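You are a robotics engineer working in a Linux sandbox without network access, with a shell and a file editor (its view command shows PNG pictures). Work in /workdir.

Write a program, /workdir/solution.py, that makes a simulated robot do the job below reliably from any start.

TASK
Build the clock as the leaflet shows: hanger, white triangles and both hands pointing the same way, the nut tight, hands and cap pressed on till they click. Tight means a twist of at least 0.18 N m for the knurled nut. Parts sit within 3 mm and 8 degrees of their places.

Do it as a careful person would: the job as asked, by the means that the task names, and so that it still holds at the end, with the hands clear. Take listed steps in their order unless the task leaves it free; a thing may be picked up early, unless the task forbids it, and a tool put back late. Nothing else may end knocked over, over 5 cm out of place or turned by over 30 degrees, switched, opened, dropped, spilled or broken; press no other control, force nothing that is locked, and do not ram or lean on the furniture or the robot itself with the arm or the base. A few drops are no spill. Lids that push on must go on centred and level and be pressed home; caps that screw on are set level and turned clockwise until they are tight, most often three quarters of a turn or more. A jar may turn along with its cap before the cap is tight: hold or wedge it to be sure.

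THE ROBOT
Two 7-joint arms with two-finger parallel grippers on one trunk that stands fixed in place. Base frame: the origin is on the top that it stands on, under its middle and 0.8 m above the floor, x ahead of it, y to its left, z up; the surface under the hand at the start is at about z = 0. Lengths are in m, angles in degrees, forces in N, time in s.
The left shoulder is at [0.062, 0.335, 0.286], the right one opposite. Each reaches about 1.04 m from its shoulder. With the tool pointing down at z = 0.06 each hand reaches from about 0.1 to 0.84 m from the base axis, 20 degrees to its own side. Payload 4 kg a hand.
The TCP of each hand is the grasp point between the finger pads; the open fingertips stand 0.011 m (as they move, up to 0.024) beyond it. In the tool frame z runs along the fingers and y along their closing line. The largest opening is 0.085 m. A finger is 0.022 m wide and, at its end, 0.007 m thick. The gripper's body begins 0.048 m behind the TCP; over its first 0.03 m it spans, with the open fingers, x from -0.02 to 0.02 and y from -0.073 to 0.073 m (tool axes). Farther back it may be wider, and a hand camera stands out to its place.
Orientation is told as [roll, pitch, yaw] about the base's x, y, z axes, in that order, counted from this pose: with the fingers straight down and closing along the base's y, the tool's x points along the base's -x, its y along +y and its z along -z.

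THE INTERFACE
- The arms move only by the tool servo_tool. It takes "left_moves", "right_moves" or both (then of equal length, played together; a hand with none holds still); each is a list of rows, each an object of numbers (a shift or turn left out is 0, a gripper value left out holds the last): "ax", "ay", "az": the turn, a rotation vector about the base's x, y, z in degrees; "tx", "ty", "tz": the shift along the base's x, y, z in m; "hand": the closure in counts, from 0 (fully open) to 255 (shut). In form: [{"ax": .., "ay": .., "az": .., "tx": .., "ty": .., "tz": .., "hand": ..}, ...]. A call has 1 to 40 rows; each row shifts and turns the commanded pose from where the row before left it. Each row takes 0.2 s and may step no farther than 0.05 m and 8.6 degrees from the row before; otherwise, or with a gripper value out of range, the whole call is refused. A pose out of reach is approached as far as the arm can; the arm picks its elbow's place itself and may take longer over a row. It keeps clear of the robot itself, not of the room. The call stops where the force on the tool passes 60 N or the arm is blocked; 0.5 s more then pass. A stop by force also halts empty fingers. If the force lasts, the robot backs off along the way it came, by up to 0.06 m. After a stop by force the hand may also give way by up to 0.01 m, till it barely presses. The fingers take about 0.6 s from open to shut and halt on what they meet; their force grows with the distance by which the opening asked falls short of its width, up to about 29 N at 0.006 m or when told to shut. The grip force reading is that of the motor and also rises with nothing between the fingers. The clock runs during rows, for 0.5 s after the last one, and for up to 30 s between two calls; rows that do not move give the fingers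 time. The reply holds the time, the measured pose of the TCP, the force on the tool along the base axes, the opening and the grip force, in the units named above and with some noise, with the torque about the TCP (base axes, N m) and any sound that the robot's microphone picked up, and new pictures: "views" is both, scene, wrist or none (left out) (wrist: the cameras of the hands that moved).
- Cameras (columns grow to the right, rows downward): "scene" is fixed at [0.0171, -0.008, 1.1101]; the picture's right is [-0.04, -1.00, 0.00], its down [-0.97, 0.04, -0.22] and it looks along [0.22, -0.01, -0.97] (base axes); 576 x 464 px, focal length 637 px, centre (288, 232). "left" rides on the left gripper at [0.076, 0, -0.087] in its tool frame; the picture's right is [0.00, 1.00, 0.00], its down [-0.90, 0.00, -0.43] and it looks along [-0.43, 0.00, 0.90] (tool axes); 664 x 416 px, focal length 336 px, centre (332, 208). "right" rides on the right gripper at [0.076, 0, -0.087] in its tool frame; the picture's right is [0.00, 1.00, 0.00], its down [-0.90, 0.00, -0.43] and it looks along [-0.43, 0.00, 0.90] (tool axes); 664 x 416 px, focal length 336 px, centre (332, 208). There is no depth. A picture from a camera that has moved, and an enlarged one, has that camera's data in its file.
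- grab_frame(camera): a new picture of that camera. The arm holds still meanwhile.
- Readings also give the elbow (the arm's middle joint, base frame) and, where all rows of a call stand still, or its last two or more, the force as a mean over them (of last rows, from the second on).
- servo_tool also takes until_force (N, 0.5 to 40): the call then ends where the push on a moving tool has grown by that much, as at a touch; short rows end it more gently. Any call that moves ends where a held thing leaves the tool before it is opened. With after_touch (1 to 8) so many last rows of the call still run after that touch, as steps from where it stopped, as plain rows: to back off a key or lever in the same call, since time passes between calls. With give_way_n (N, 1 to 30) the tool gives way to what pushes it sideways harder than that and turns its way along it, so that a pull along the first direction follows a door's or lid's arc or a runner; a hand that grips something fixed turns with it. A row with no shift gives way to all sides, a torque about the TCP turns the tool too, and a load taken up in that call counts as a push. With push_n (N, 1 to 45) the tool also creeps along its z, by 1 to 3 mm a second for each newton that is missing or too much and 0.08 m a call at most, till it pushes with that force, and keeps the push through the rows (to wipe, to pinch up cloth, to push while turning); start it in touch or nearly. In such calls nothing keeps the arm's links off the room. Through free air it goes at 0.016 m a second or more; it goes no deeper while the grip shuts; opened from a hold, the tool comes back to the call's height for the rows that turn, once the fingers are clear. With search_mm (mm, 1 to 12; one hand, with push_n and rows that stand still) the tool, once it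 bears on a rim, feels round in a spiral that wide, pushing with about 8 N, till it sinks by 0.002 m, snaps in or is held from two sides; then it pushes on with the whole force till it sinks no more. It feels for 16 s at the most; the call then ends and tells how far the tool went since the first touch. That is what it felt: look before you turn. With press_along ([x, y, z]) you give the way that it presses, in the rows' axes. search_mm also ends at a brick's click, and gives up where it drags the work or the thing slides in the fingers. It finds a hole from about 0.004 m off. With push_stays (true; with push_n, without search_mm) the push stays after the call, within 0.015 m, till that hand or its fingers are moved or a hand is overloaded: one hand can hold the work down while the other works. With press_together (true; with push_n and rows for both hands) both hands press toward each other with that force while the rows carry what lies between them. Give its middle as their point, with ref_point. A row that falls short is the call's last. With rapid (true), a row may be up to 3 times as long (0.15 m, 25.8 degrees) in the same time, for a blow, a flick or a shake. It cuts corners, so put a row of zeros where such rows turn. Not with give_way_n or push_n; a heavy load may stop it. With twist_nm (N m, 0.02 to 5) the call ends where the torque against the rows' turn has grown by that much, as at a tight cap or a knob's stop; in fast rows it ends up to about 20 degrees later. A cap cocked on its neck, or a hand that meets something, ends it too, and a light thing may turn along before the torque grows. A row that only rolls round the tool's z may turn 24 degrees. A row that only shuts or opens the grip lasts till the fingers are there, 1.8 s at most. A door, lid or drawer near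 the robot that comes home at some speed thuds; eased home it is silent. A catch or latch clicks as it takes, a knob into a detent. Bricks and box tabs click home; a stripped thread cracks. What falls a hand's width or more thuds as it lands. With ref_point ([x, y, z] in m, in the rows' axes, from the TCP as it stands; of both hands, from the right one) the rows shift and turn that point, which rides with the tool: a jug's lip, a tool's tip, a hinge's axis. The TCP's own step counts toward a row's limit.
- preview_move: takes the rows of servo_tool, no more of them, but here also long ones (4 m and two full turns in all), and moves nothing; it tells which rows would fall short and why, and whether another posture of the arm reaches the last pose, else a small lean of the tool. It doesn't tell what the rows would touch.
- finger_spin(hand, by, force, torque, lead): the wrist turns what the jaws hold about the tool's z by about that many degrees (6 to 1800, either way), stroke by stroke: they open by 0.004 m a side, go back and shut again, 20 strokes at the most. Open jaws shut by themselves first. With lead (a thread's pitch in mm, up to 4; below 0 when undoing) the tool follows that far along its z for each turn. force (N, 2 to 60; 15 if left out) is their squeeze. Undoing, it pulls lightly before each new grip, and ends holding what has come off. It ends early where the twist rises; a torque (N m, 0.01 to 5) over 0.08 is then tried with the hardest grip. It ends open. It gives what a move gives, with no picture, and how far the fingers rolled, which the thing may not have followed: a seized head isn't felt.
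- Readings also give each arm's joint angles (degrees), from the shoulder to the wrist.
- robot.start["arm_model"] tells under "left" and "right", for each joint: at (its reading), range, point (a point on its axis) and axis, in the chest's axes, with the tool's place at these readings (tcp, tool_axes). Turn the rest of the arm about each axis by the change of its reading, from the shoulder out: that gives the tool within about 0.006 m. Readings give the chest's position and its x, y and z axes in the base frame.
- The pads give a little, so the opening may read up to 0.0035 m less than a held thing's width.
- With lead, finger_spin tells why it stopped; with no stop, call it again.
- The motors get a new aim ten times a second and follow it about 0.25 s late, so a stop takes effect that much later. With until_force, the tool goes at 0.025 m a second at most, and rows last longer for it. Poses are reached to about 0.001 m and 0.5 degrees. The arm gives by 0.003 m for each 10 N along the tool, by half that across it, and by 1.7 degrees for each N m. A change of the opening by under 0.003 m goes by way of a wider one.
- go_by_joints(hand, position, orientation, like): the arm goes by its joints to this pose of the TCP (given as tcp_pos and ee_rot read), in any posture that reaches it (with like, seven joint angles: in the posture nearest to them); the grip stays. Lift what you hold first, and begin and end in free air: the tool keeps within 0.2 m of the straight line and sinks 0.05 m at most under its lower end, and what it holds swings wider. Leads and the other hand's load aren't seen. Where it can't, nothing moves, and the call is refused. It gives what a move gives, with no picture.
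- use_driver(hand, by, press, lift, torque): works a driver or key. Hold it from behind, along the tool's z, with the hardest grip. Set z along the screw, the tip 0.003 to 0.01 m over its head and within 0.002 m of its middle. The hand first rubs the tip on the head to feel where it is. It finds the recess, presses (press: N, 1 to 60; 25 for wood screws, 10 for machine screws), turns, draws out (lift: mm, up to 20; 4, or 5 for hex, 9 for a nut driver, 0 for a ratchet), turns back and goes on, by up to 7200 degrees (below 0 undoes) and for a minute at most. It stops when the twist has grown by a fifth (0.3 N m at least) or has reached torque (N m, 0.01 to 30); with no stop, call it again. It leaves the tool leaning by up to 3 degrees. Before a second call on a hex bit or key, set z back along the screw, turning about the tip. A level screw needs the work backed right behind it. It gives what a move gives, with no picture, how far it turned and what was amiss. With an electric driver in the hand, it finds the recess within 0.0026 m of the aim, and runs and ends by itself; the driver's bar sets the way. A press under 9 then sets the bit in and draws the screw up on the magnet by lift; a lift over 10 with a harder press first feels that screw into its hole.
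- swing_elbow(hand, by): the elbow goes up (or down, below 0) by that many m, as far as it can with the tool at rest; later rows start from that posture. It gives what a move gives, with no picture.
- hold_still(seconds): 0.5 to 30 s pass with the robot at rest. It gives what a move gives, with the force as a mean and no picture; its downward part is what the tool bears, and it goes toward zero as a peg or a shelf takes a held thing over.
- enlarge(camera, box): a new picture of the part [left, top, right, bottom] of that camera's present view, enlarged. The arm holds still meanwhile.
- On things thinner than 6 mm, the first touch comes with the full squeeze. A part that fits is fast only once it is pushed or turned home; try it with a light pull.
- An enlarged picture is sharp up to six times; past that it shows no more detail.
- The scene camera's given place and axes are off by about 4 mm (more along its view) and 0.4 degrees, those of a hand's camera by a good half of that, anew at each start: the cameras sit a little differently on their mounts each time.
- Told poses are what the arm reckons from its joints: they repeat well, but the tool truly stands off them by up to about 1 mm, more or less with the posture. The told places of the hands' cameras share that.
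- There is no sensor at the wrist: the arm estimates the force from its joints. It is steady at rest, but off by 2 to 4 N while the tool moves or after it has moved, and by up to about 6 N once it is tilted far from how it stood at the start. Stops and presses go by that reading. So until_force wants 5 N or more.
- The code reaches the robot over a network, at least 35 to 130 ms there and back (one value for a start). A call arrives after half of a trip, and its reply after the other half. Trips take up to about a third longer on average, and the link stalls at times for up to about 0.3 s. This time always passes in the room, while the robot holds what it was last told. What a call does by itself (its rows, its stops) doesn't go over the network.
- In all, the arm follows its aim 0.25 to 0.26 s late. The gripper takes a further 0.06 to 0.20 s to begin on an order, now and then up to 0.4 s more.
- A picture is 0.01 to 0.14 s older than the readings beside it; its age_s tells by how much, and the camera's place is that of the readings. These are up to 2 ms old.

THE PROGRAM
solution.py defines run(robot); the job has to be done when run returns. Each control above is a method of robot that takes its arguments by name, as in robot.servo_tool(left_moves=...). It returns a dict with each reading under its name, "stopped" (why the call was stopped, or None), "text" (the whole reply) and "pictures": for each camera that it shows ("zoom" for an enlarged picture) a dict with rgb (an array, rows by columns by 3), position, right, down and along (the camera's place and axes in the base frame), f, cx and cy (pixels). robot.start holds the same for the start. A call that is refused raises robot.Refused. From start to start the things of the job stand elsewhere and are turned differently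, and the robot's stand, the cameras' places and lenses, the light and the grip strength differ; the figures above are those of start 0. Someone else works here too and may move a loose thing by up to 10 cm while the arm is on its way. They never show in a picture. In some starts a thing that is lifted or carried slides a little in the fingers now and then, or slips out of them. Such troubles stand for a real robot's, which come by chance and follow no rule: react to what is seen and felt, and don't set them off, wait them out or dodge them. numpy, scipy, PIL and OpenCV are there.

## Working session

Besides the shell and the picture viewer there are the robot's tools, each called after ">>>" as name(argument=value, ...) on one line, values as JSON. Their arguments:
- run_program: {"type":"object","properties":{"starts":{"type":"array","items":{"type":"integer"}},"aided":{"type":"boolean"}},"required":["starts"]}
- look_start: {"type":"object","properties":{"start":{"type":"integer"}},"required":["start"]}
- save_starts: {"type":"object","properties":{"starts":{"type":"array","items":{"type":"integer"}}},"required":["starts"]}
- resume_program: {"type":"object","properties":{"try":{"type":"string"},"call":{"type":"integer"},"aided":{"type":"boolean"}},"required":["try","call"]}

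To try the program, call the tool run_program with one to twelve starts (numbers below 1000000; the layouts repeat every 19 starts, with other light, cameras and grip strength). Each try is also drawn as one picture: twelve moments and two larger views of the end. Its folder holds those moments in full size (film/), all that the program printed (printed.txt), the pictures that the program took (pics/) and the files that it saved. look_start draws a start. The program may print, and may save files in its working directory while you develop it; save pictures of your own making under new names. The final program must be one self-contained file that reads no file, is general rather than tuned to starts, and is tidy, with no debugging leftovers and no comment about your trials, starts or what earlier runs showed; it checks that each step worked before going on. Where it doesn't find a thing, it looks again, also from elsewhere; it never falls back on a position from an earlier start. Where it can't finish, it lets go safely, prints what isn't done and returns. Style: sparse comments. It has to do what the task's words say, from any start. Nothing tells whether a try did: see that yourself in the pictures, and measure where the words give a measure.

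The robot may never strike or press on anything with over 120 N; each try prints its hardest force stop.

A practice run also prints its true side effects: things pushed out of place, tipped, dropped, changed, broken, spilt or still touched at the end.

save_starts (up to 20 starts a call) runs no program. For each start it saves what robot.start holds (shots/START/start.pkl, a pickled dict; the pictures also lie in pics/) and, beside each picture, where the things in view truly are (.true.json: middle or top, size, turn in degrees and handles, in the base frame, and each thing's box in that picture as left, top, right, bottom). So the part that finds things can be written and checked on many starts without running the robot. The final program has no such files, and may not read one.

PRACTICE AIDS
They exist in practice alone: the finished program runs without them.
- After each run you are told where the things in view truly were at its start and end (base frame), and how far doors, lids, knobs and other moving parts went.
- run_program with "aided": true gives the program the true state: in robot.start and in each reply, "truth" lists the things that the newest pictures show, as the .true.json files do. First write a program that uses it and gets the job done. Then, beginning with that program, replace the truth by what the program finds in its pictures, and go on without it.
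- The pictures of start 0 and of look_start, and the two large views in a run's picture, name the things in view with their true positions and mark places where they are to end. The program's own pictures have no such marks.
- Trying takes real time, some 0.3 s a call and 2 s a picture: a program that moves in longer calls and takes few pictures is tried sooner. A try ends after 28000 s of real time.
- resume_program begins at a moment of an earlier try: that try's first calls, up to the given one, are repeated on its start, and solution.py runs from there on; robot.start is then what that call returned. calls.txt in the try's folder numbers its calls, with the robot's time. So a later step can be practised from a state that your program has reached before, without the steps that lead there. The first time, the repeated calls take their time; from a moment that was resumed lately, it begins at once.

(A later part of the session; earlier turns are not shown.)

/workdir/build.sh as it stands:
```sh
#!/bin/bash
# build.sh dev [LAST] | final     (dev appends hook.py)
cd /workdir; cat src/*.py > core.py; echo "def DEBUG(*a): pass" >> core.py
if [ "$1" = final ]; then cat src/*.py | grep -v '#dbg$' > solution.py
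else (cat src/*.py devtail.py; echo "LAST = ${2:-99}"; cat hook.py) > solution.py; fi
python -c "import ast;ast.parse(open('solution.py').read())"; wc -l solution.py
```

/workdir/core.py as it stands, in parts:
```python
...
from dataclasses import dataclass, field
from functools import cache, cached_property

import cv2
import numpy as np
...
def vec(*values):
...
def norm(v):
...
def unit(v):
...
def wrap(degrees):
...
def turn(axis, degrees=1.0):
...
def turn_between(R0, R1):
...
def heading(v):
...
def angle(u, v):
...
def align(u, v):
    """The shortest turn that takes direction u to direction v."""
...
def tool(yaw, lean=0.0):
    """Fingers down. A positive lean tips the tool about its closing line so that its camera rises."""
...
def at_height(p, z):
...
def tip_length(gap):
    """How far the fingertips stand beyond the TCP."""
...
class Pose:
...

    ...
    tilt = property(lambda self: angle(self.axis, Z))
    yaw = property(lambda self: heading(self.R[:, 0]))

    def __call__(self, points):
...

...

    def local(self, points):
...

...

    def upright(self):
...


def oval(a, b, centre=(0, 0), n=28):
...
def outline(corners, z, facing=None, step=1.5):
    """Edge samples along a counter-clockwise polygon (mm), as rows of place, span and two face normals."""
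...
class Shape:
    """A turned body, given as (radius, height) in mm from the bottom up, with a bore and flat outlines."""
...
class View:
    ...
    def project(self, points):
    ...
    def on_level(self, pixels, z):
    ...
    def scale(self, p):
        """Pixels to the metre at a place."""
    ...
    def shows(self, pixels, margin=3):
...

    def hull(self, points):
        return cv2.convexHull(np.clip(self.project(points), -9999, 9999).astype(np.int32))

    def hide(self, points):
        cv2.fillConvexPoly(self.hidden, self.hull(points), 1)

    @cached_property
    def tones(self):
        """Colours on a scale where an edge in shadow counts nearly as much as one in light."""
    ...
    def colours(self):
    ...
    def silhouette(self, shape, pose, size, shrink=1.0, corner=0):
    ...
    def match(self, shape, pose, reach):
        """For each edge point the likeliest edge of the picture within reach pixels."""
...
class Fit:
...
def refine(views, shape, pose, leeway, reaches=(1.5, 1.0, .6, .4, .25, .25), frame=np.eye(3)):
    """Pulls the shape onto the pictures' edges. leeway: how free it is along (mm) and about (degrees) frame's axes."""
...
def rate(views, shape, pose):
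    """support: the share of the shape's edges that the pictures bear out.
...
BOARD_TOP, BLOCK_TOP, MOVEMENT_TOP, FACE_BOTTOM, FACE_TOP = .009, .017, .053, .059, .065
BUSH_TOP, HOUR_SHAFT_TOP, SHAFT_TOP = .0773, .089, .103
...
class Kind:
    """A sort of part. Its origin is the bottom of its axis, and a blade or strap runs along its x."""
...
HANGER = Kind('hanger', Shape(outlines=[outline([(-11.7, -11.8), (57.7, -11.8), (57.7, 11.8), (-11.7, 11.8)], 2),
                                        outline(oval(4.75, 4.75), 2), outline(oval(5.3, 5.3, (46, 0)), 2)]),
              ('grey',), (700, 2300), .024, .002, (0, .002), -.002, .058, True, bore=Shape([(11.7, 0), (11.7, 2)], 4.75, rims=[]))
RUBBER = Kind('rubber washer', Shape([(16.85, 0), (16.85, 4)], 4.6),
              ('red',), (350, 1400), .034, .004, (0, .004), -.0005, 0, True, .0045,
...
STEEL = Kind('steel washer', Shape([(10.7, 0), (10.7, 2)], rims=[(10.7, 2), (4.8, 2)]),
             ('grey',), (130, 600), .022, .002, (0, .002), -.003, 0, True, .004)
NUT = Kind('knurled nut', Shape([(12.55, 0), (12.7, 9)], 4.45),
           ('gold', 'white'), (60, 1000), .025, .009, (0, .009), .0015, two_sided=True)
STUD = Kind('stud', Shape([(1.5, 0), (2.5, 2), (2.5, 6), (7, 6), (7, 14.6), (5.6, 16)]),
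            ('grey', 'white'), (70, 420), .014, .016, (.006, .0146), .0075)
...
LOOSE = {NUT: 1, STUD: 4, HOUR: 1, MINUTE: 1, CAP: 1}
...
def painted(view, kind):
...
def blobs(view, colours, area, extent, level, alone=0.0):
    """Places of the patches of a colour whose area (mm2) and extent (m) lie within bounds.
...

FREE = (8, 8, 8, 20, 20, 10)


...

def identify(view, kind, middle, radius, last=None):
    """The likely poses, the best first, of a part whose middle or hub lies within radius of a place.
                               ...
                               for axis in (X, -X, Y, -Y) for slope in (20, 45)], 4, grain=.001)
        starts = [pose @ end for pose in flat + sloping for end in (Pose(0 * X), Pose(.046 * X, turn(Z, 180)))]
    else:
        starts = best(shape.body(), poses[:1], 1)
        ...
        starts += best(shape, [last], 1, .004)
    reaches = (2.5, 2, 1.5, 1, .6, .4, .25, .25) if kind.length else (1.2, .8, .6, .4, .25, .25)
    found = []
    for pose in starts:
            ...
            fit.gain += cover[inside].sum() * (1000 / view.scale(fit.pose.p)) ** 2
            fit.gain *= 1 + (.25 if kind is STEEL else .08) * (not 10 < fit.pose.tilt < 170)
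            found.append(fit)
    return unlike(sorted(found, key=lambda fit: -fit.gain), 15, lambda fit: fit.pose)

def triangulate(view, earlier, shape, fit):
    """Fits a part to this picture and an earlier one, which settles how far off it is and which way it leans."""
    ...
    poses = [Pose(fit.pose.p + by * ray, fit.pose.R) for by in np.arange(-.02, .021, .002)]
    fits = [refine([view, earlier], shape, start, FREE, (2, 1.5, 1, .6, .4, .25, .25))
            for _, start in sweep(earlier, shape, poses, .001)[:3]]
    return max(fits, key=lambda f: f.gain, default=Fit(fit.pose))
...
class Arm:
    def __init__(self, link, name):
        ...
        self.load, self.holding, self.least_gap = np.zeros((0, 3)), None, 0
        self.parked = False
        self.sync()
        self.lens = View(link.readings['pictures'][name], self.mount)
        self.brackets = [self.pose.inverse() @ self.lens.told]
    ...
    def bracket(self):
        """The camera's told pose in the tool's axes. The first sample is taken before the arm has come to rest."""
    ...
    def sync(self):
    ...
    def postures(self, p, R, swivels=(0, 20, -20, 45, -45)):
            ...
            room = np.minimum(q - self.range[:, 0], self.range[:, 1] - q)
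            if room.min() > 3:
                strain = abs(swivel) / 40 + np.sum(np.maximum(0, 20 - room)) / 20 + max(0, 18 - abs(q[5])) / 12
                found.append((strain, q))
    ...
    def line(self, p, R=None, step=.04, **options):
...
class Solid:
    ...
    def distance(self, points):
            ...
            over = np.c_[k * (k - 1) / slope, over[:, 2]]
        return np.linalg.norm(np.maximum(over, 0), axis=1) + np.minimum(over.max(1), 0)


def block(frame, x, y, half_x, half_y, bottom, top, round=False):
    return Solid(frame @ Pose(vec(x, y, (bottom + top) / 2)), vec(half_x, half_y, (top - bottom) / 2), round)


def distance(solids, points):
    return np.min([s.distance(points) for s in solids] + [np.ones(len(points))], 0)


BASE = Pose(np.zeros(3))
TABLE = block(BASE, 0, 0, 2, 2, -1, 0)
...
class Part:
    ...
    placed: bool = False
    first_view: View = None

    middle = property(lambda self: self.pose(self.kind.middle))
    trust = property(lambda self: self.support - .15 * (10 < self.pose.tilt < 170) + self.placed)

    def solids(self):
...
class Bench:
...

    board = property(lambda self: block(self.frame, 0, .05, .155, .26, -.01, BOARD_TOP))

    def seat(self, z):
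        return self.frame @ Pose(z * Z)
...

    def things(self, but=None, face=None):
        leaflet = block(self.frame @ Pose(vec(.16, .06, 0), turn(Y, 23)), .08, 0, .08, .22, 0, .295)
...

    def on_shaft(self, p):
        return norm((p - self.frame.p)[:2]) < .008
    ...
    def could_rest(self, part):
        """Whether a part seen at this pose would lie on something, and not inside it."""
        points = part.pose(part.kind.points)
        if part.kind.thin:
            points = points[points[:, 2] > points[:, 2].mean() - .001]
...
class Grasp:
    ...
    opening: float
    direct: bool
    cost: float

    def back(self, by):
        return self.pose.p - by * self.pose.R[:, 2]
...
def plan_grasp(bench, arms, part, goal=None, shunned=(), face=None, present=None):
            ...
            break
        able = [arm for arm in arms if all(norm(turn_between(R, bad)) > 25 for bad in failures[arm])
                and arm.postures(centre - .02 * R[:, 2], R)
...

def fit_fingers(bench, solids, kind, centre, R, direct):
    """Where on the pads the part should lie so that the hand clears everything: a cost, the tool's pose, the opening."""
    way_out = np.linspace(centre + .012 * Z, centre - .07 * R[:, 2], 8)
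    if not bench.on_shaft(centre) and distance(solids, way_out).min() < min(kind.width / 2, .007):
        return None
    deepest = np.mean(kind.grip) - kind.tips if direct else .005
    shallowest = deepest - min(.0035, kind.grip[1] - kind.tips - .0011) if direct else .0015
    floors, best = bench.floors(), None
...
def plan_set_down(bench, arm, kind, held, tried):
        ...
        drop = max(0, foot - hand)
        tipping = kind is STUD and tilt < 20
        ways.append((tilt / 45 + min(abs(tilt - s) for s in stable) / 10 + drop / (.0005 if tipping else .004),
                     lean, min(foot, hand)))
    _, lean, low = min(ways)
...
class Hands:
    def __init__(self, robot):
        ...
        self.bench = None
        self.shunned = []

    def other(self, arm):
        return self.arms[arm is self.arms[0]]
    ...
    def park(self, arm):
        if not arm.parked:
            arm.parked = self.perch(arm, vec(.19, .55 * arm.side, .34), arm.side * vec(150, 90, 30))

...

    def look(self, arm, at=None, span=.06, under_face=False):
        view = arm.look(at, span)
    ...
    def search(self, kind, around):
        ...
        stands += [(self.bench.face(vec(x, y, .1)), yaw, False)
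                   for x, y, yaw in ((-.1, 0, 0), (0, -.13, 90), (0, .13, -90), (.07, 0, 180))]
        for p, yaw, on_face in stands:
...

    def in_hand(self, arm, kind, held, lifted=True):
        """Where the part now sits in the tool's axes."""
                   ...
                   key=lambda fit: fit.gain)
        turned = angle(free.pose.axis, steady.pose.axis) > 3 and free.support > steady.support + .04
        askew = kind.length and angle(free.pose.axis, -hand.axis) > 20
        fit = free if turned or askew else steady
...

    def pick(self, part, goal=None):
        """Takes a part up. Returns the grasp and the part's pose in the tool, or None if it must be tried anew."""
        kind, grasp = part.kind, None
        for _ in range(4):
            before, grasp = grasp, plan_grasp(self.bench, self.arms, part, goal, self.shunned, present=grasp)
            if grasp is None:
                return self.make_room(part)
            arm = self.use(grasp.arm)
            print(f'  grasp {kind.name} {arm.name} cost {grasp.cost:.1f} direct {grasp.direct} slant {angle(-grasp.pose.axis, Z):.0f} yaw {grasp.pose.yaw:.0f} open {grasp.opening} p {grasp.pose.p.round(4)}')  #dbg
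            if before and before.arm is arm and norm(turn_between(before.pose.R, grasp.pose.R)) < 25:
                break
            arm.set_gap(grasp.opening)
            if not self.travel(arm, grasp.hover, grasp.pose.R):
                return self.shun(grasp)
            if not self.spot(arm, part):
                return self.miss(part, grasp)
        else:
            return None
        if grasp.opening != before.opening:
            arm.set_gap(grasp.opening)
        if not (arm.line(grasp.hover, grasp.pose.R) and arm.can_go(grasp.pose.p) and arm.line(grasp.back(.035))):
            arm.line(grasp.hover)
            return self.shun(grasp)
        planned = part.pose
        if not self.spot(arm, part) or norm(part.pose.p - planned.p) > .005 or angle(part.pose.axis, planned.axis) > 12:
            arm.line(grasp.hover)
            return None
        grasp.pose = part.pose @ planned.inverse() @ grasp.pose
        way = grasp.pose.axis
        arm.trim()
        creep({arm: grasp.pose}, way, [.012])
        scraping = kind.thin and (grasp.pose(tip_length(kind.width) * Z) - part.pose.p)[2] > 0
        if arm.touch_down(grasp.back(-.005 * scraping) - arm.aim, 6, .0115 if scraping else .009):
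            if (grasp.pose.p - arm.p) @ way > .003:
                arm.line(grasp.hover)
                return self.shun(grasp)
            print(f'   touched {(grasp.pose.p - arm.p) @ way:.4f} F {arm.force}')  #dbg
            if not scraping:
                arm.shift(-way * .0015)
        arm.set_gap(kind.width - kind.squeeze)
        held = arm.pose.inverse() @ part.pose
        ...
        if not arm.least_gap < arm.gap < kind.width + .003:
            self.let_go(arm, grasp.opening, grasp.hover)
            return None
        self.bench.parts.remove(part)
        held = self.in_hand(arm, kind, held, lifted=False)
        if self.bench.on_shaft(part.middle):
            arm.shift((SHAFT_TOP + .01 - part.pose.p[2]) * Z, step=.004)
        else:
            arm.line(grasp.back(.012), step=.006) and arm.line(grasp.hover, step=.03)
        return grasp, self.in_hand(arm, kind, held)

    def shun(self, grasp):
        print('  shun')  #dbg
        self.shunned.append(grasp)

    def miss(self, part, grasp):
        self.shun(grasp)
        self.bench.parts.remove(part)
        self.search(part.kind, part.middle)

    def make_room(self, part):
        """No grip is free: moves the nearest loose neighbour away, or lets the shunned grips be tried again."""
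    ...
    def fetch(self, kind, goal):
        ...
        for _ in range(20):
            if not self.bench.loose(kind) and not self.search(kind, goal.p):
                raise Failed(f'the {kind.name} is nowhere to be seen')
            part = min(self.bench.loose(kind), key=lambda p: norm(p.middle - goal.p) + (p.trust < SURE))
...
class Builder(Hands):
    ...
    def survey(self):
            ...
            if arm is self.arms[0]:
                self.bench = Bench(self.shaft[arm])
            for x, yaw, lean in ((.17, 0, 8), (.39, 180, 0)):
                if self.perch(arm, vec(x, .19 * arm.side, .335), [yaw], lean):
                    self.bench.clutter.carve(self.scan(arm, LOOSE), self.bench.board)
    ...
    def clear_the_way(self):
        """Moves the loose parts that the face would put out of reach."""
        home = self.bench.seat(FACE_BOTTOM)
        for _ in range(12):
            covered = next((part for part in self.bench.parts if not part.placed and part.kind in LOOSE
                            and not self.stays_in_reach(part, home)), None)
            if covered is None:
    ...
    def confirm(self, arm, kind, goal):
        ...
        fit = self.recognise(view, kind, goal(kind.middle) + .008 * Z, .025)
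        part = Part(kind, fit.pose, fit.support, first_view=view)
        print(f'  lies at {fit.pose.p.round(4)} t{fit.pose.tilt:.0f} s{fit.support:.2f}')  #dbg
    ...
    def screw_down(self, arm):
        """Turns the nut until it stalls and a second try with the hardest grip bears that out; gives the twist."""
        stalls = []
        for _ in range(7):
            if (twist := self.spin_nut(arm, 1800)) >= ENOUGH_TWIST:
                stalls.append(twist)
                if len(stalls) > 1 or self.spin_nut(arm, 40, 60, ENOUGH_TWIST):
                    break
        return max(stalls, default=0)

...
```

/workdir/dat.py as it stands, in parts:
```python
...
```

```bash
cd /workdir && for r in 118 127 116; do echo == $r; grep -n -E '^   (spin|nut) |holder|tight' runs/033_start$r/log.txt | cut -c1-330; done
```

```text
== 118
152:   spin ['fingers rolled: 360.0\nstrokes: 3'] [ 0.2848 -0.0101  0.0975] -85 []
156:  holder right 18
157:   nut [ 0.2847 -0.0101  0.0725] s0.74
158:   spin ['fingers rolled: 765.0\nstrokes: 6'] [ 0.2844 -0.0095  0.0949] -71 []
159:   spin ['fingers rolled: 920.0\nstrokes: 6'] [ 0.2853 -0.0091  0.0963] 89 []
161:   spin ['fingers rolled: 119.0\nstrokes: 3\nstopped: the grip shut on nothing'] [ 0.2842 -0.0094  0.1002] -161 []
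162:   spin ['fingers rolled: 830.0\nstrokes: 6'] [ 0.285  -0.01    0.1014] 89 []
164:   spin ['fingers rolled: 641.0\nstrokes: 7\nstopped: it turns too hard, or the strokes slip, at about 0.11 N m'] [ 0.2853 -0.0099  0.1019] 147 []
165:   spin ['fingers rolled: 960.0\nstrokes: 6'] [ 0.2849 -0.0098  0.1033] 88 []
166:   spin ['fingers rolled: 900.0\nstrokes: 6'] [ 0.2842 -0.0094  0.1038] 88 []
167:   nut [ 0.2844 -0.0097  0.0661] s0.76
169:   nut [ 0.2848 -0.01    0.0659] s0.72
171:   spin ['fingers rolled: 154.0\nstrokes: 3\nstopped: the twist at the wrist rose to the torque asked for'] [ 0.2853 -0.0098  0.0906] -5 []
173:   spin ['fingers rolled: 2.0\nstrokes: 2\nstopped: the twist at the wrist rose to the torque asked for'] [ 0.2853 -0.0097  0.0904] -6 []
174:   nut [ 0.285  -0.0096  0.066 ] s0.75
176:the nut is tight at about 0.3 N m
177:DONE tightening the nut 1251.3 2361 cpu 286
== 127
136:   spin ['fingers rolled: 360.0\nstrokes: 3'] [ 0.285  -0.0104  0.097 ] -89 []
140:  holder right 18
141:   nut [ 0.2849 -0.0107  0.0716] s0.74
142:   spin ['fingers rolled: 705.0\nstrokes: 8'] [ 0.2866 -0.0091  0.0966] -68 []
143:   spin ['fingers rolled: 751.0\nstrokes: 6'] [ 0.2858 -0.0089  0.0963] 77 []
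145:   spin ['fingers rolled: 357.0\nstrokes: 4\nstopped: the grip shut on nothing'] [ 0.2855 -0.0101  0.1008] -101 []
146:   spin ['fingers rolled: 890.0\nstrokes: 6'] [ 0.2866 -0.0088  0.1021] 89 []
147:   spin ['fingers rolled: 900.0\nstrokes: 6'] [ 0.2872 -0.009   0.1038] 89 []
148:   spin ['fingers rolled: 518.0\nstrokes: 6'] [ 0.2869 -0.009   0.1056] 112 []
149:   spin ['fingers rolled: 920.0\nstrokes: 6'] [ 0.2867 -0.0085  0.1072] 92 []
150:   nut [ 0.2865 -0.0091  0.0659] s0.73
152:   nut [ 0.2864 -0.0096  0.066 ] s0.77
154:   spin ['fingers rolled: 129.0\nstrokes: 3\nstopped: the twist at the wrist rose to the torque asked for'] [ 0.2865 -0.0091  0.0905] 7 []
156:   spin ['fingers rolled: 2.0\nstrokes: 2\nstopped: the twist at the wrist rose to the torque asked for'] [ 0.2861 -0.0093  0.0902] 5 []
157:   nut [ 0.2867 -0.0092  0.0661] s0.74
159:the nut is tight at about 0.3 N m
160:DONE tightening the nut 1041.4 1960 cpu 61
== 116
143:   spin ['fingers rolled: 360.0\nstrokes: 3'] [ 0.2854 -0.0606  0.097 ] -81 []
147:  holder left 28
148:   nut [ 0.2828 -0.0616  0.0689] s0.69
149:   spin ['fingers rolled: 920.0\nstrokes: 6'] [ 0.2847 -0.0613  0.0922] -179 []
150:   spin ['fingers rolled: 900.0\nstrokes: 6'] [ 0.285  -0.0614  0.0902] -180 []
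152:   spin ['fingers rolled: 491.0\nstrokes: 5\nstopped: the twist at the wrist rose to the torque asked for'] [ 0.2845 -0.0608  0.0907] -76 []
154:   spin ['fingers rolled: 2.0\nstrokes: 2\nstopped: the twist at the wrist rose to the torque asked for'] [ 0.2844 -0.061   0.0904] -80 []
155:   nut [ 0.2834 -0.0627  0.0654] s0.74
157:the nut is tight at about 0.3 N m
158:DONE tightening the nut 642.5 1599 cpu 51
```

```bash
cd /workdir && cat ed.py && python - <<'E'
from ed import *
sub('b_fit', '''    def hull(self, points):
        return cv2.convexHull(np.clip(self.project(points), -9999, 9999).astype(np.int32))

    def hide(self, points):
        cv2.fillConvexPoly(self.hidden, self.hull(points), 1)
''', '''    def share(self, points):
        return self.shows(self.project(points)).mean()

    def hide(self, points):
        cv2.fillConvexPoly(self.hidden, cv2.convexHull(np.clip(self.project(points), -9999, 9999).astype(np.int32)), 1)

    def hide_behind(self, solids, level):
        """Leaves out the pixels where one of the solids stands before whatever lies at a height."""
        h, w = self.hidden.shape
        pixels = np.stack(np.meshgrid(np.arange(1, w + 1, 3), np.arange(1, h + 1, 3)), -1)
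        behind = screened(solids, self.camera.p, self.on_level(pixels.reshape(-1, 2), level))
        self.hidden |= np.kron(behind.reshape(pixels.shape[:2]), np.ones((3, 3), np.uint8))[:h, :w]
''')
sub('d_bench', '''        return np.linalg.norm(np.maximum(over, 0), axis=1) + np.minimum(over.max(1), 0)
''', '''        return np.linalg.norm(np.maximum(over, 0), axis=1) + np.minimum(over.max(1), 0)

    def screens(self, eye, points):
        """For each point, whether the solid stands between it and an eye."""
        start = self.pose.local(eye) / self.half
        ways = self.pose.local(points) / self.half - start + 1e-12
        one, other = (-1 - start) / ways, (1 - start) / ways
        near, far = np.minimum(one, other).max(1).clip(min=0), np.maximum(one, other).min(1).clip(max=1)
        closest = np.clip(-ways[:, :2] @ start[:2] / np.sum(ways[:, :2] ** 2, 1), near, far)
        inside = np.hypot(*(start[:2] + closest[:, None] * ways[:, :2]).T) < 1
        return (near < far) & (inside | (not self.round))
''')
sub('d_bench', '''BASE = Pose(''', '''def screened(solids, eye, points):
    return np.any([s.screens(eye, points) for s in solids], 0)


BASE = Pose(''')
sub('d_bench', '''    first_view: View = None

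    middle = property(lambda self: self.pose(self.kind.middle))
    trust = property(lambda self: self.support - .15 * (10 < self.pose.tilt < 170) + self.placed)
''', '''    views: list = field(default_factory=list)

    middle = property(lambda self: self.pose(self.kind.middle))
    points = property(lambda self: self.pose(self.kind.points))
    top = property(lambda self: self.points[self.points[:, 2] > self.middle[2] - .001])
    trust = property(lambda self: self.support + self.placed + (.1 if self.views[1:] else -.15 * self.pose.leans))
''')
sub('b_fit', '''    yaw = property(lambda self: heading(self.R[:, 0]))
''', '''    leans = property(lambda self: 10 < self.tilt < 170)
    yaw = property(lambda self: heading(self.R[:, 0]))
''')
between('d_bench', '    def things(self', '    def on_shaft', '''    def walls(self, face=None):
        """All that stands firm, with the parts that are in their places."""
        stacked = [s for part in self.parts if part.placed for s in part.solids()]
        return [*self.fixtures(face), *stacked, self.leaflet, *BODY]

    def things(self, but=None, face=None):
        loose = [part for part in self.parts if part is not but and not part.placed]
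        return self.walls(face) + [s for part in loose for s in part.solids()]

    def sees(self, eye, part):
        """The share of a part's upper side that nothing firm hides from an eye."""
        return 1 - screened(self.walls(), eye, part.top + .003 * unit(eye - part.middle)).mean()

    def lay(self, eye, kind, pose):
        """The nearest pose on the line of sight at which the part bears on something, or None."""
        points, ray = pose(kind.points), unit(pose(kind.middle) - eye)
        low = points[points[:, 2].argmin()]
        feet = low[None] if pose.leans else pose(kind.middle + np.outer((0, kind.length / 2), X))
        feet[:, 2] = low[2]
        firm = [(s.pose.p[2] + s.half[2], s) for s in self.floors() + self.walls() if s.pose.tilt < 1]
        for z, solid in sorted(firm, key=lambda level: abs(level[0] - low[2])):
            shift = ray * (z - low[2]) / ray[2]
            higher = [s for top, s in firm if top > z + .001 and s.half[0] > .005]
            if solid.distance(feet + shift).min() < .003 and distance(higher, points + shift).min() > -.003:
                return Pose(pose.p + shift, pose.R)

''')
sub('d_bench', '''-.01, BOARD_TOP))
''', '''-.01, BOARD_TOP))
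    leaflet = property(lambda self: block(self.frame @ Pose(vec(.16, .06, 0), turn(Y, 23)), .08, 0, .08, .22, 0, .295))
''')
sub('d_bench', "points = part.pose(part.kind.points)\n", "points = part.points\n")
sub('b_kit', '''def identify(view''', '''def shaft_end(view, pose):
    """Of the hanger's two holes the smaller one goes over the shaft."""
    ends = [pose, pose @ Pose(.046 * X, turn(Z, 180))]
    holes = [view.match(EYE, end, .0008 * view.scale(end.p)) for end in ends]
    if not all(holes):
        return pose
    inward = [np.average(m.offsets, weights=m.strength + 1e-6) / view.scale(end.p) for m, end in zip(holes, ends)]
    return ends[np.argmax(inward)]


def identify(view''')
sub('b_kit', '''        starts = [pose @ end for pose in flat + sloping for end in (Pose(0 * X), Pose(.046 * X, turn(Z, 180)))]
''', '''        starts = [shaft_end(view, refine([view], shape, pose, FREE, FROM_AFAR).pose) for pose in flat + sloping]
''')
sub('b_kit', '''    reaches = (2.5, 2, 1.5, 1, .6, .4, .25, .25) if kind.length else (1.2, .8, .6, .4, .25, .25)
''', '''    reaches = FROM_AFAR if kind.length else FROM_AFAR[2:]
''')
sub('b_kit', '''FREE = (8, 8, 8, 20, 20, 10)
''', '''FREE, FROM_AFAR = (8, 8, 8, 20, 20, 10), (2.5, 2, 1.3, .9, .6, .4, .25, .25)
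''')
sub('b_kit', "(not 10 < fit.pose.tilt < 170)", "(not fit.pose.leans)")
sub('b_kit', "FREE, (2, 1.5, 1, .6, .4, .25, .25))\n            for", "FREE, FROM_AFAR[1:])\n            for")
sub('b_kit', '''RUBBER = Kind(''', '''EYE = Shape(outlines=[outline(oval(5, 5), 2)])
RUBBER = Kind(''')
E
./build.sh dev; python t_id.py hanger; python syn.py hanger
```

```text
def sub(f,a,b,n=1):
    f='/workdir/src/'+[x for x in __import__('os').listdir('/workdir/src') if x.startswith(f)][0]
    s=open(f).read(); assert s.count(a)>=1,(f,a); assert n==0 or s.count(a)==1,('many',a); open(f,'w').write(s.replace(a,b))
def between(f,a,b,new):
    f='/workdir/src/'+[x for x in __import__('os').listdir('/workdir/src') if x.startswith(f)][0]
    s=open(f).read(); i=s.index(a); j=s.index(b,i+1) if b else len(s); open(f,'w').write(s[:i]+new+s[j:])
2187 solution.py
('hanger', 'hov') 12 / 12 sup min/med 0.99 0.99 err [1.4 2.3] tilt [0.4 0.9] t 1.47
('hanger', 'nea') 10 / 12 sup min/med 0.97 0.98 err [2.  2.6] tilt [1.3 2.1] t 1.43
2Traceback (most recent call last):
  File "/workdir/syn.py", line 82, in <module>
    bad=sum([test(getattr(core,k)) for k in sys.argv[1:]],[])[:42]
                  ~~~~~~~^^^^^^^^
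AttributeError: module 'core' has no attribute 'hanger'
```

View /workdir/v/a.png

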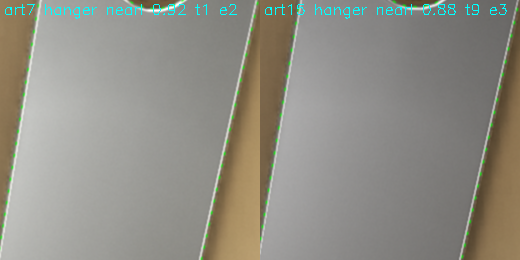

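```bash
cd /workdir && cat > t_hg.py <<'E'
from vt import *
rng=np.random.default_rng(0); ims=[]
for r,k,t,p,vs in items(kinds=['hanger'],runs=['runs/018_start7','runs/018_start15']):
    for n,v in vs.items():
        if 'near' not in n: continue
        c=np.array(t['centre'])
        fs=identify(v,HANGER,c,.04)
        print([(f.pose.p,round(f.pose.yaw),round(f.gain),round(f.support,2)) for f in fs],p.p,p.yaw)
        ims.append(draw(v,HANGER.shape,fs[0].pose,text=r+n))
        q=refine([v],HANGER.shape,p,FREE,FROM_AFAR); print(q.pose.p,q.gain,q.support,shaft_end(v,q.pose).yaw)
save(ims,'v/a.png',2)
E
python t_hg.py
```

```text
[(array([0.4527, 0.0281, 0.0146]), -90, 248, np.float64(0.92)), (array([0.4531, 0.0252, 0.0245]), -93, 155, np.float64(0.57))] [ 0.453 -0.018  0.017] 90.0
[ 0.4527 -0.0173  0.0149] 79.02161261713532 0.9980186493760316 89.83478614249135
[(array([0.4534, 0.1264, 0.02  ]), -90, 233, np.float64(0.88)), (array([0.4532, 0.1253, 0.0241]), -93, 160, np.float64(0.59))] [0.453 0.082 0.017] 90.0
[0.4528 0.0824 0.0151] 80.23005289478496 0.9980433496805583 89.84463192819915
```

View /workdir/v/a.png

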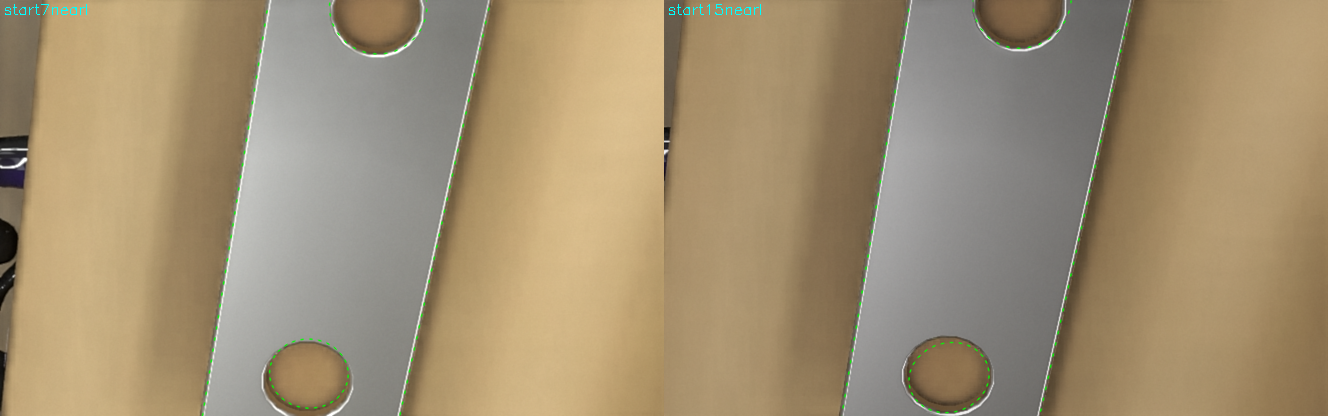

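```bash
cd /workdir && python - <<'E'
from ed import *
sub('b_kit', '''        starts = [shaft_end(view, refine([view], shape, pose, FREE, FROM_AFAR).pose) for pose in flat + sloping]
''', '''        starts = [shaft_end(view, refine([view], shape, pose @ end, FREE, FROM_AFAR).pose)
                  for pose in flat + sloping for end in ENDS]
''')
sub('b_kit', "    ends = [pose, pose @ Pose(.046 * X, turn(Z, 180))]\n", "    ends = [pose @ end for end in ENDS]\n")
sub('b_kit', "EYE = Shape(outlines=[outline(oval(5, 5), 2)])\n", "EYE, ENDS = Shape(outlines=[outline(oval(5, 5), 2)]), (Pose(0 * X), Pose(.046 * X, turn(Z, 180)))\n")

between('e_hands', '    def look(self, arm', '    def in_hand', '''    def look(self, arm, at=None, span=.06, level=None):
        """A picture without the fingers and, given a height, without the firm things that stand above it."""
        view = arm.look(at, span)
        if arm.ground is None and at is None:
            arm.ground = view.table_tint
        for link in finger_links(round(arm.gap, 3)):
            view.hide(arm.pose(link))
        if level is not None:
            view.hide_behind(self.bench.walls(), level)
        return view

    def settle(self, view, kind, fit):
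        """One picture hardly tells how far off a part is, so it is put on whatever it can lie on."""
        pose, eye = fit.pose, view.camera.p
        if kind.two_sided and pose.tilt > 90:
            pose = pose @ Pose(kind.height * Z, turn(X, 180))
        if not kind.length:
            pose = Pose(pose.p, align(Z, pose.axis))
        centre = pose(kind.middle)
        doubt = .03 * norm(centre - eye) + .002
        if pose.tilt < 30 or pose.tilt > 150 and not kind.length:
            R = pose.upright().R if pose.tilt < 90 else turn(X, 180)
            if rest := self.bench.lay(eye, kind, Pose(centre - R @ kind.middle, R)):
                flat = refine([view], kind.shape, rest, (3, 3, .1, 0, 0, 5 * bool(kind.length)))
                near = norm(rest(kind.middle) - centre) < doubt
                if flat.support > fit.support * (.97 if pose.leans else .85) or near and not pose.leans:
                    return flat
        rest = self.bench.lay(eye, kind, pose)
        if rest and pose.leans and norm(rest.p - pose.p) < 1.5 * doubt:
            return Fit(rest, fit.support, fit.gain)
        return Fit(pose, .85 * fit.support * (centre[2] > -.008), fit.gain)

    def recognise(self, view, kind, middle, radius, known=None):
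        """Finds a part in an enlarged picture. Earlier pictures of a known part help where it lies at a slant."""
        fits = identify(view, kind, middle, radius, known and known.pose)[:4]
        if not fits:
            return Fit(Pose(middle))
        best = self.settle(view, kind, fits[0])
        if best.pose.leans and known and known.views:
            earlier = max(known.views, key=lambda v: angle(v.camera.p - middle, view.camera.p - middle))
            both = max((triangulate(view, earlier, kind.shape, fit) for fit in fits), key=lambda fit: fit.gain)
            here = rate([view], kind.shape, both.pose)
            print(f'   alone {best.pose.p.round(4)} s{best.support:.2f} t{best.pose.tilt:.0f} both {both.pose.p.round(4)} s{both.support:.2f}/{here.support:.2f} t{both.pose.tilt:.0f} base {angle(earlier.camera.p - middle, view.camera.p - middle):.0f}')  #dbg
            if both.support > .55 and here.support > .88 * fits[0].support:
                wide_base = angle(earlier.camera.p - middle, view.camera.p - middle) > 20
                laid = self.settle(view, kind, here)
                return here if wide_base and norm(laid.pose(kind.middle) - here.pose(kind.middle)) > .003 else laid
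        return best

    def scan(self, arm, kinds, level=.012, alone=.5, slack=1):
        """Takes a wide picture, and an enlarged one of each patch in it that might be a part not yet found.
        slack widens what passes for the patch of a part."""
        bench, close_ups = self.bench, []
        view = self.look(arm, level=level + .012)
        view.hide_behind([bench.leaflet], .002)
        bench.parts = [part for part in bench.parts if not self.gone(view, part)]
        for kind in sorted(kinds, key=lambda k: -k.size):
            area, extent = vec(*kind.area), vec(.4 * kind.length, 1.4 * (kind.length + kind.width + kind.height / 2))
            for p in blobs(view, kind.colours, area * (1 / slack, slack), extent * (1 / slack, slack), level, alone):
                known = [s for part in bench.parts if part.trust > SURE and (slack == 1 or part.kind is kind)
                         for s in part.solids()]
                refuted = sum(k is kind and norm((q - p)[:2]) < .015 for k, q in self.mirages) > 1
                if not self.missing(kind) or refuted or not bench.could_lie_at(p) or distance(known, p[None])[0] < .005:
                    continue
                close = next((c for at, c in close_ups if norm(at - p) < .01), None)
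                if close is None:
                    close = self.look(arm, p, .085, level + .012)
                    close_ups.append((p, close))
                fit = self.recognise(close, kind, p, .008 * slack + .55 * kind.length)
                print(f'   scan {kind.name} {p.round(3)} s{fit.support:.2f} g{fit.gain:.0f} t{fit.pose.tilt:.0f} z{fit.pose.p[2]:.3f}')  #dbg
                part = Part(kind, fit.pose, fit.support, views=[close])
                if fit.support > .6 and close.share(part.points) > .6 and bench.could_rest(part):
                    self.note(part)
        return view

    def gone(self, view, part):
        """Whether a wide picture shows nothing but bare wood where a part lay."""
        if part.placed or view.share(part.points) < 1 or self.bench.sees(view.camera.p, part) < 1:
            return False
        inside = view.silhouette(part.kind.shape, part.pose, view.hidden.shape) > 0
        around = cv2.dilate(inside.astype(np.uint8), np.ones((5, 5), np.uint8)) > 0
        bare = view.colours['table'][inside].mean() > .85 and painted(view, part.kind)[around].sum() < .1 * inside.sum()
        if bare: print('   gone', part.kind.name, part.pose.p)  #dbg
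        return bare

    def note(self, part):
        """Enters a part in the list, which keeps of each kind only as many as the kit has, the likeliest ones."""
        kept = [p for p in self.bench.parts if p is not part and (p.placed or norm(p.middle - part.middle) > .008)]
        same = sorted((p for p in kept + [part] if p.kind is part.kind), key=lambda p: -p.trust)
        self.bench.parts = [p for p in kept + [part] if p not in same[LOOSE.get(part.kind, 1):]]

    def missing(self, kind):
        return sum(part.kind is kind and part.trust > SURE for part in self.bench.parts) < LOOSE.get(kind, 1)

    def stands(self, around):
        """Where to look from, as place, yaw and the height looked at; those near a given place come first."""
        frame, face = self.bench.frame, self.bench.face
        near = at_height(np.clip(around, (.22, -.4, 0), (frame.p[0] + .1, .4, 1)), .27)
        stands = [(near, 0, .012), (near, 180, .012), (at_height(frame.p, .25), 180, .07)]
        stands += [(vec(x, y, .32), yaw, .012) for y in sorted((-.3, -.1, .1, .3), key=lambda y: abs(y - around[1]))
                   for x, yaw in ((.2, 0), (.39, 180))]
        return stands + [(face(vec(x, y, .1)), yaw, .012)
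                         for x, y, yaw in ((-.1, 0, 180), (0, -.13, -90), (0, .13, 90), (.07, 0, 0))]

    def search(self, kind, around):
        """Looks for a part that is not where it was: close by, all over the bench, and then again less choosily."""
        for slack in (1, 2.5):
            for p, yaw, level in self.stands(around):
                arm = self.use(self.nearest_arm(p))
                arm.set_gap(.085)
                if self.perch(arm, p, (yaw, yaw + 25, yaw - 25), 5 * (p[0] < .3)):
                    self.scan(arm, [kind], level, .2 * (slack == 1 and level < .05), slack)
                for part in self.bench.loose(kind):
                    if part.trust <= SURE and len(part.views) == 1 and not self.examine(part):
                        self.forget(part)
                if not self.missing(kind):
                    return
            if self.bench.loose(kind):
                return

    def forget(self, part):
        self.mirages.append((part.kind, part.middle))
        self.bench.parts = [other for other in self.bench.parts if other is not part]

    def spot(self, arm, part):
        """A fresh look at a part from close by; False if it isn't there, None if it is hidden from here."""
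        kind = part.kind
        if self.bench.sees((arm.pose @ arm.bracket).p, part) < .6:
            return None
        view = self.look(arm, part.pose(kind.middle + kind.length / 3 * X), .045 + .8 * kind.length, part.middle[2] + .007)
        if view.share(part.top) < .4:
            print('   hidden')  #dbg
            return None
        fit = self.recognise(view, kind, part.middle, .016, part)
        print(f'   spot {kind.name} {fit.pose.p.round(4)} s{fit.support:.2f} t{fit.pose.tilt:.0f}')  #dbg
        DEBUG('spot', view, kind.shape, fit)  #dbg
        found = fit.support > .5 and view.share(fit.pose(kind.points)) > .35
        if found:
            part.pose, part.support, part.views = fit.pose, fit.support, part.views[-3:] + [view]
            self.note(part)
        return found

    def vantages(self, part):
        """Poses of the hands from which a part can be seen, the best first."""
        options, solids = [], self.bench.things()
        for arm, yaw, lean, far in product(self.arms, range(0, 360, 30), (0, 12, -20, -35), (.2, .26, .33)):
            R = tool(yaw, lean)
            eye = part.middle - far * R @ unit(vec(-.25, 0, 1))
            pose = Pose(eye - R @ arm.bracket.p, R)
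            shown = self.bench.sees(eye, part)
            if shown > .6 and self.is_clear(arm, pose, solids):
                cost = effort(arm, pose.p, R)[0] + 8 * (1 - shown) + abs(lean) / 30 + 8 * far + .6 * arm.parked
                options.append((cost + max(-2 * arm.side * pose.p[1], 0), arm, pose))
        return [(arm, pose) for cost, arm, pose in sorted(options, key=lambda o: o[0]) if cost < math.inf]

    def examine(self, part):
        """Looks at a part from where nothing is in the way, and from a second side if that leaves any doubt."""
        print('  examine', part.kind.name, part.pose.p)  #dbg
        tried, sights = [], []
        for arm, pose in self.vantages(part):
            if len(tried) < 4 and all(abs(wrap(pose.yaw - yaw)) > 70 for yaw in tried):
                tried.append(pose.yaw)
                self.use(arm).set_gap(.06)
                if self.travel(arm, pose.p, pose.R) and (seen := self.spot(arm, part)) is not None:
                    sights.append(seen)
                    if len(sights) > 1 or seen and part.support > .8 and not part.pose.leans:
                        break
        return any(sights)

''')
sub('a_base', 'from functools import cache, cached_property\n', 'from functools import cache, cached_property\nfrom itertools import product\n')
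sub('e_hands', "        self.shunned = []\n\n    def other", "        self.shunned, self.mirages = [], []\n\n    def other")
sub('e_hands', "vec(.19, .55 * arm.side, .34)", "vec(.17, .66 * arm.side, .38)")
E
```

```text
(no output)
```

```bash
cd /workdir && python - <<'E'
from ed import *
sub('e_hands', "((-.1, 0, 180), (0, -.13, -90), (0, .13, 90), (.07, 0, 0))]", "((-.1, 0, 0), (0, -.13, 90), (0, .13, -90), (.07, 0, 180))]")
sub('e_hands', "for k, q in self.mirages) > 1", "for k, q in self.mirages) > (slack > 1)")
sub('e_hands', '''        if kind.two_sided and pose.tilt > 90:
            pose = pose @ Pose(kind.height * Z, turn(X, 180))
        if not kind.length:
            pose = Pose(pose.p, align(Z, pose.axis))
        centre''', '''        centre''')
sub('b_kit', '''    @cached_property
    def points(self):''', '''    def plainest(self, pose):
        """Of the poses that look the same, the one that is turned least."""
        if self.two_sided and pose.tilt > 90:
            pose = pose @ Pose(self.height * Z, turn(X, 180))
        return pose if self.length else Pose(pose.p, align(Z, pose.axis))

    @cached_property
    def points(self):''')
sub('b_kit', '''            found.append(fit)
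''', '''            found.append(Fit(kind.plainest(fit.pose), fit.support, fit.gain))
''')
sub('e_hands', "here = rate([view], kind.shape, both.pose)", "here = rate([view], kind.shape, kind.plainest(both.pose))")
between('e_hands', '    def pick(self', '        way = grasp.pose.axis', '''    def pick(self, part, goal=None):
        """Takes a part up. Returns the grasp and the part's pose in the tool, or None if it must be tried anew."""
        grasp = self.approach(part, goal)
        if grasp and self.close_in(part, grasp) and (held := self.grip(part, grasp)):
            return grasp, self.lift(part, grasp, held)

    def approach(self, part, goal):
        """Brings a hand over a part, and settles how to take it by what it sees from there."""
        grasp, examined = None, False
        for _ in range(6):
            before, grasp = grasp, plan_grasp(self.bench, self.arms, part, goal, self.shunned, present=grasp)
            if grasp:
                print(f'  grasp {part.kind.name} {grasp.arm.name} cost {grasp.cost:.1f} direct {grasp.direct} slant {angle(-grasp.pose.axis, Z):.0f} yaw {grasp.pose.yaw:.0f} open {grasp.opening} p {grasp.pose.p.round(4)}')  #dbg
                if not before or before.arm is not grasp.arm or before.opening != grasp.opening:
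                    self.use(grasp.arm).set_gap(grasp.opening)
                if before and before.arm is grasp.arm and norm(turn_between(before.pose.R, grasp.pose.R)) < 25:
                    return grasp
                if not self.travel(grasp.arm, grasp.hover, grasp.pose.R):
                    return self.shun(grasp, 2)
                if self.spot(grasp.arm, part) or examined:
                    continue
            elif examined:
                return self.make_room(part)
            if not self.examine(part):
                self.forget(part)
                return self.search(part.kind, part.middle)
            grasp, examined = None, True

    def close_in(self, part, grasp):
        """Goes most of the way and corrects the grasp by a last look; False if that shows something else."""
        arm, planned = grasp.arm, part.pose
        if not (arm.line(grasp.hover, grasp.pose.R) and arm.can_go(grasp.pose.p) and arm.line(grasp.back(.035))):
            arm.line(grasp.hover)
            return self.shun(grasp, 2)
        lost = self.spot(arm, part) is False and not grasp.strikes
        R = part.pose.R @ planned.R.T if part.kind.length else align(planned.axis, part.pose.axis)
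        if lost or norm(part.pose.p - planned.p) > .005 or norm(turn_between(np.eye(3), R)) > 12:
            arm.line(grasp.hover)
            return self.shun(grasp)
        grasp.pose = Pose(part.pose.p + R @ (grasp.pose.p - planned.p), R @ grasp.pose.R)
        return True

    def grip(self, part, grasp):
        arm, kind = grasp.arm, part.kind
''')
sub('e_hands', '''                arm.line(grasp.hover)
                return self.shun(grasp)
            print(''', '''                arm.line(grasp.hover)
                return self.shun(grasp, 2)
            print(''')
between('e_hands', '''            self.let_go(arm, grasp.opening, grasp.hover)''', '    def make_room', '''            self.let_go(arm, grasp.opening, grasp.hover)
            return self.shun(grasp)
        self.bench.parts.remove(part)
        return self.in_hand(arm, kind, held, lifted=False)

    def lift(self, part, grasp, held):
        arm = grasp.arm
        if self.bench.on_shaft(part.middle):
            arm.shift((SHAFT_TOP + .01 - part.pose.p[2]) * Z, step=.004)
        elif arm.line(grasp.back(.012), step=.006):
            arm.line(grasp.hover, step=.03)
        return self.in_hand(arm, part.kind, held)

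    def shun(self, grasp, strikes=1):
        """After two strikes a grasp is not tried again."""
        print('  shun', strikes)  #dbg
        self.shunned += [grasp] * strikes

''')
sub('e_hands', '''            if not self.bench.loose(kind) and not self.search(kind, goal.p):
                raise''', '''            if not self.bench.loose(kind):
                self.search(kind, goal.p)
            if not self.bench.loose(kind):
                raise''')
sub('f_job', "first_view=view)", "views=[view])")
sub('d_bench', '''    direct: bool
    cost: float
''', '''    direct: bool
    strikes: int
    cost: float
''')
between('d_bench', '''        able = [arm for arm in arms if all(norm''', '''def fit_fingers''', '''        strikes = {arm: sum(norm(turn_between(R, bad)) < 25 for bad in failures[arm]) for arm in arms}
        able = [arm for arm in arms if strikes[arm] < 2 and arm.postures(centre - .02 * R[:, 2], R)
                and (not (direct and goal and kind.length) or arm.postures(goal.p + .03 * Z, goal.R @ tool(spin)))]
        grip = able and fit_fingers(bench, solids, kind, centre, R, direct)
        if not grip:
            continue
        extra, tool_pose, opening = grip
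        for arm in able:
            grasp = Grasp(arm, tool_pose, opening, direct, strikes[arm], cost + extra + len(failures[arm]) / 2)
            hidden = [1 - bench.sees(p + R @ arm.bracket.p, part) for p in (grasp.hover, grasp.back(.035))]
            grasp.cost += effort(arm, grasp.hover, R)[0] + .4 * arm.parked + max(-.8 * arm.side * centre[1], 0)
            grasp.cost += 1.5 * sum(hidden)
            if grasp.cost < (best.cost if best else math.inf):
                best = grasp
    return best


''')
sub('d_bench', '''    way_out = np.linspace(centre + .012 * Z, centre - .07 * R[:, 2], 8)
    if not bench.on_shaft(centre) and distance(solids, way_out).min() < min(kind.width / 2, .007):
        return None''', '''    way_out = distance(solids, np.linspace(centre, centre - .07 * R[:, 2], 8))
    if not bench.on_shaft(centre) and way_out.min() < min(kind.width / 2, .007, way_out[0] - .001):
        return None''')
sub('d_bench', "min(.0035, kind.grip[1]", "min(.0039, kind.grip[1]")
sub('d_bench', '''        tipping = kind is STUD and tilt < 20
        ways.append((tilt / 45 + min(abs(tilt - s) for s in stable) / 10 + drop / (.0005 if tipping else .004),
                     lean, min(foot, hand)))''', '''        touchy = 6 if kind is STUD and tilt < 20 else 1
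        cost = tilt / 45 + touchy * (min(abs(tilt - s) for s in stable) / 10 + drop / .004)
        ways.append((cost, lean, min(foot, hand)))''')
sub('c_arm', '''            if room.min() > 3:
''', '''            limbs = self.shoulder + np.r_[np.linspace(elbow, wrist, 7), wrist + np.outer((.06, .12), R[:, 2])]
            if room.min() > 3 and distance(self.obstacles, limbs).min() > .055:
''')
sub('c_arm', "        self.parked = False\n        self.sync()\n", "        self.parked, self.obstacles = False, []\n        self.sync()\n")
sub('f_job', '''                self.bench = Bench(self.shaft[arm])
''', '''                self.bench = Bench(self.shaft[arm])
            arm.obstacles = [self.bench.leaflet]
''')
E
grep -n -B3 -A3 'blocked' runs/033_start118/log.txt | cut -c1-220 | head -60; grep -n 'steel' runs/033_start129/log.txt | cut -c1-220 | head -20
```

```text
241-  seated stud off [0.4 0.2 0. ] yaw 0.0 tilt 0.0 [0.83 0.29 0.3  0.17 0.14]
242-DONE stud 4 1442.0 2617 cpu 302
243-  grasp hour hand left cost 11.4 direct False slant 60 yaw 171 open 0.028 p [0.1547 0.332  0.0223]
244:   stop servo_tool stopped in row 33 (left hand): the arm was blocked (forearm on something outside); the commanded pose is now t
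245-   follow []
246-   spot hour hand [ 0.1439  0.3341 -0.    ] s0.75 t0
247-  grasp hour hand left cost 9.6 direct False slant 60 yaw 171 open 0.028 p [0.1567 0.3321 0.0222]
37:  part steel washer [0.2169 0.1555 0.017 ] 0 1.0
99:  grasp steel washer right cost 4.1 direct True slant 9 yaw -70 open 0.029 p [0.2139 0.164  0.0365]
100:   spot steel washer [0.2167 0.1552 0.017 ] s0.69 t0
101:  grasp steel washer right cost 3.3 direct True slant 9 yaw -70 open 0.029 p [0.2136 0.1636 0.0365]
102:   spot steel washer [0.217  0.1551 0.017 ] s0.75 t0
104:   hand steel washer was [ 5.6  0.  20.8] now [ 4.8  0.1 20.4] steady z21.3 s0.72 free z21.4 s0.78 turn 49.4! gap 0.0205
105:   hand steel washer was [ 4.8  0.1 20.4] now [ 4.8  0.1 20.4] steady z21.3 s0.78 free z22.4 s0.76 turn 49.0 gap 0.0205
110:   hand steel washer was [ 4.8  0.1 20.4] now [ 4.9  0.1 20.4] steady z21.3 s0.74 free z21.6 s0.74 turn 0.2 gap 0.0205
111:  set down steel washer [0.2142 0.302  0.0177] tilt 90 short -0.0018
112:  grasp steel washer right cost 6.4 direct False slant 15 yaw -90 open 0.035 p [0.2141 0.2961 0.0357]
113:   spot steel washer [0.2138 0.3024 0.009 ] s0.71 t0
119:    ('steel washer', lambda: self.stack(STEEL)),
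135:<run_path>.Failed: the steel washer lies where no hand can take it
```

```bash
cd /workdir && python - <<'E'
from ed import *
sub('e_hands', "free.support > steady.support + .04\n", "free.support > steady.support + margin\n")
sub('e_hands', "        turned = angle(free", "        margin = .15 if kind is STEEL else .04  # tipped the other way, a plain ring looks much the same\n        turned = angle(free")
between('e_hands', '    def search(self', '    def forget', '''    def scan_from(self, stand, kinds, slack=1):
        p, yaw, level = stand
        arm = self.use(self.nearest_arm(p))
        arm.set_gap(.085)
        if self.perch(arm, p, (yaw, yaw + 25, yaw - 25), 5 * (p[0] < .3)):
            self.scan(arm, kinds, level, .2 * (slack == 1 and level < .05), slack)

    def search(self, kind, around):
        """Looks for a part that is not where it was: close by, all over the bench, and then again less choosily."""
        for slack in (1, 2.5):
            for stand in self.stands(around):
                self.scan_from(stand, [kind], slack)
                for part in self.bench.loose(kind):
                    if part.trust <= SURE and len(part.views) == 1 and not self.examine(part):
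                        self.forget(part)
                if not self.missing(kind):
                    return
            if self.bench.loose(kind):
                return

''')
sub('f_job', '''        home = self.bench.seat(FACE_BOTTOM)
        for _ in range(12):''', '''        home = self.bench.seat(FACE_BOTTOM)
        for stand in self.stands(home.p)[:2]:
            self.scan_from(stand, LOOSE)
        for _ in range(12):''')
sub('f_job', '''        stalls = []
        for _ in range(7):
            if (twist := self.spin_nut(arm, 1800)) >= ENOUGH_TWIST:
                stalls.append(twist)
                if len(stalls) > 1 or self.spin_nut(arm, 40, 60, ENOUGH_TWIST):
                    break
''', '''        stalls, level = [], arm.p[2]
        for _ in range(7):
            if (twist := self.spin_nut(arm, 1800)) >= ENOUGH_TWIST:
                stalls.append(twist)
                if len(stalls) > 1 or self.spin_nut(arm, 40, 60, ENOUGH_TWIST):
                    break
            level = max(level - .002, FACE_TOP + .004 + tip_length(NUT.width))
            if arm.p[2] > level + .001:
                arm.line(at_height(arm.aim, level), step=.003)
''')
E
./build.sh dev; python - <<'E'
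import subprocess
print(subprocess.run('python -m pyflakes core.py; python lint.py core.py',shell=True,capture_output=True,text=True,cwd='/workdir').stdout)
E
cat hook.py; cat lint.py
```

```text
2292 solution.py
undefined {'sys'}
unused {'run'} set()
self attrs unknown set()
long [474, 489, 840, 942, 1094, 1139, 1248, 1425, 1826, 2112, 2115, 2118, 2177]

import ast,builtins,sys,re
src=open(sys.argv[1]).read(); t=ast.parse(src)
defined=set(dir(builtins))
for n in ast.walk(t):
    if isinstance(n,(ast.FunctionDef,ast.ClassDef)): defined.add(n.name)
    elif isinstance(n,ast.Name) and isinstance(n.ctx,ast.Store): defined.add(n.id)
    elif isinstance(n,ast.arg): defined.add(n.arg)
    elif isinstance(n,ast.alias): defined.add((n.asname or n.name).split('.')[0])
    elif isinstance(n,ast.ExceptHandler) and n.name: defined.add(n.name)
used={n.id for n in ast.walk(t) if isinstance(n,ast.Name) and isinstance(n.ctx,ast.Load)}
print('undefined',used-defined)
attrs={n.attr for n in ast.walk(t) if isinstance(n,ast.Attribute)}
funcs={n.name for n in ast.walk(t) if isinstance(n,(ast.FunctionDef,ast.ClassDef))}
print('unused',{f for f in funcs if f not in used|attrs and not f.startswith('__')}, {n.id for s in t.body if isinstance(s,ast.Assign) for n in ast.walk(s) if isinstance(n,ast.Name) and isinstance(n.ctx,ast.Store) and n.id not in used})
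stored={n.attr for n in ast.walk(t) if isinstance(n,ast.Attribute) and isinstance(n.ctx,ast.Store)}
print('self attrs unknown',{n.attr for n in ast.walk(t) if isinstance(n,ast.Attribute) and isinstance(n.value,ast.Name) and n.value.id in('self','arm','bench','kind','part') and n.attr not in defined|stored})
print('long',[i+1 for i,l in enumerate(src.split('\n')) if len(l)>120 and not l.endswith('#dbg')])
```

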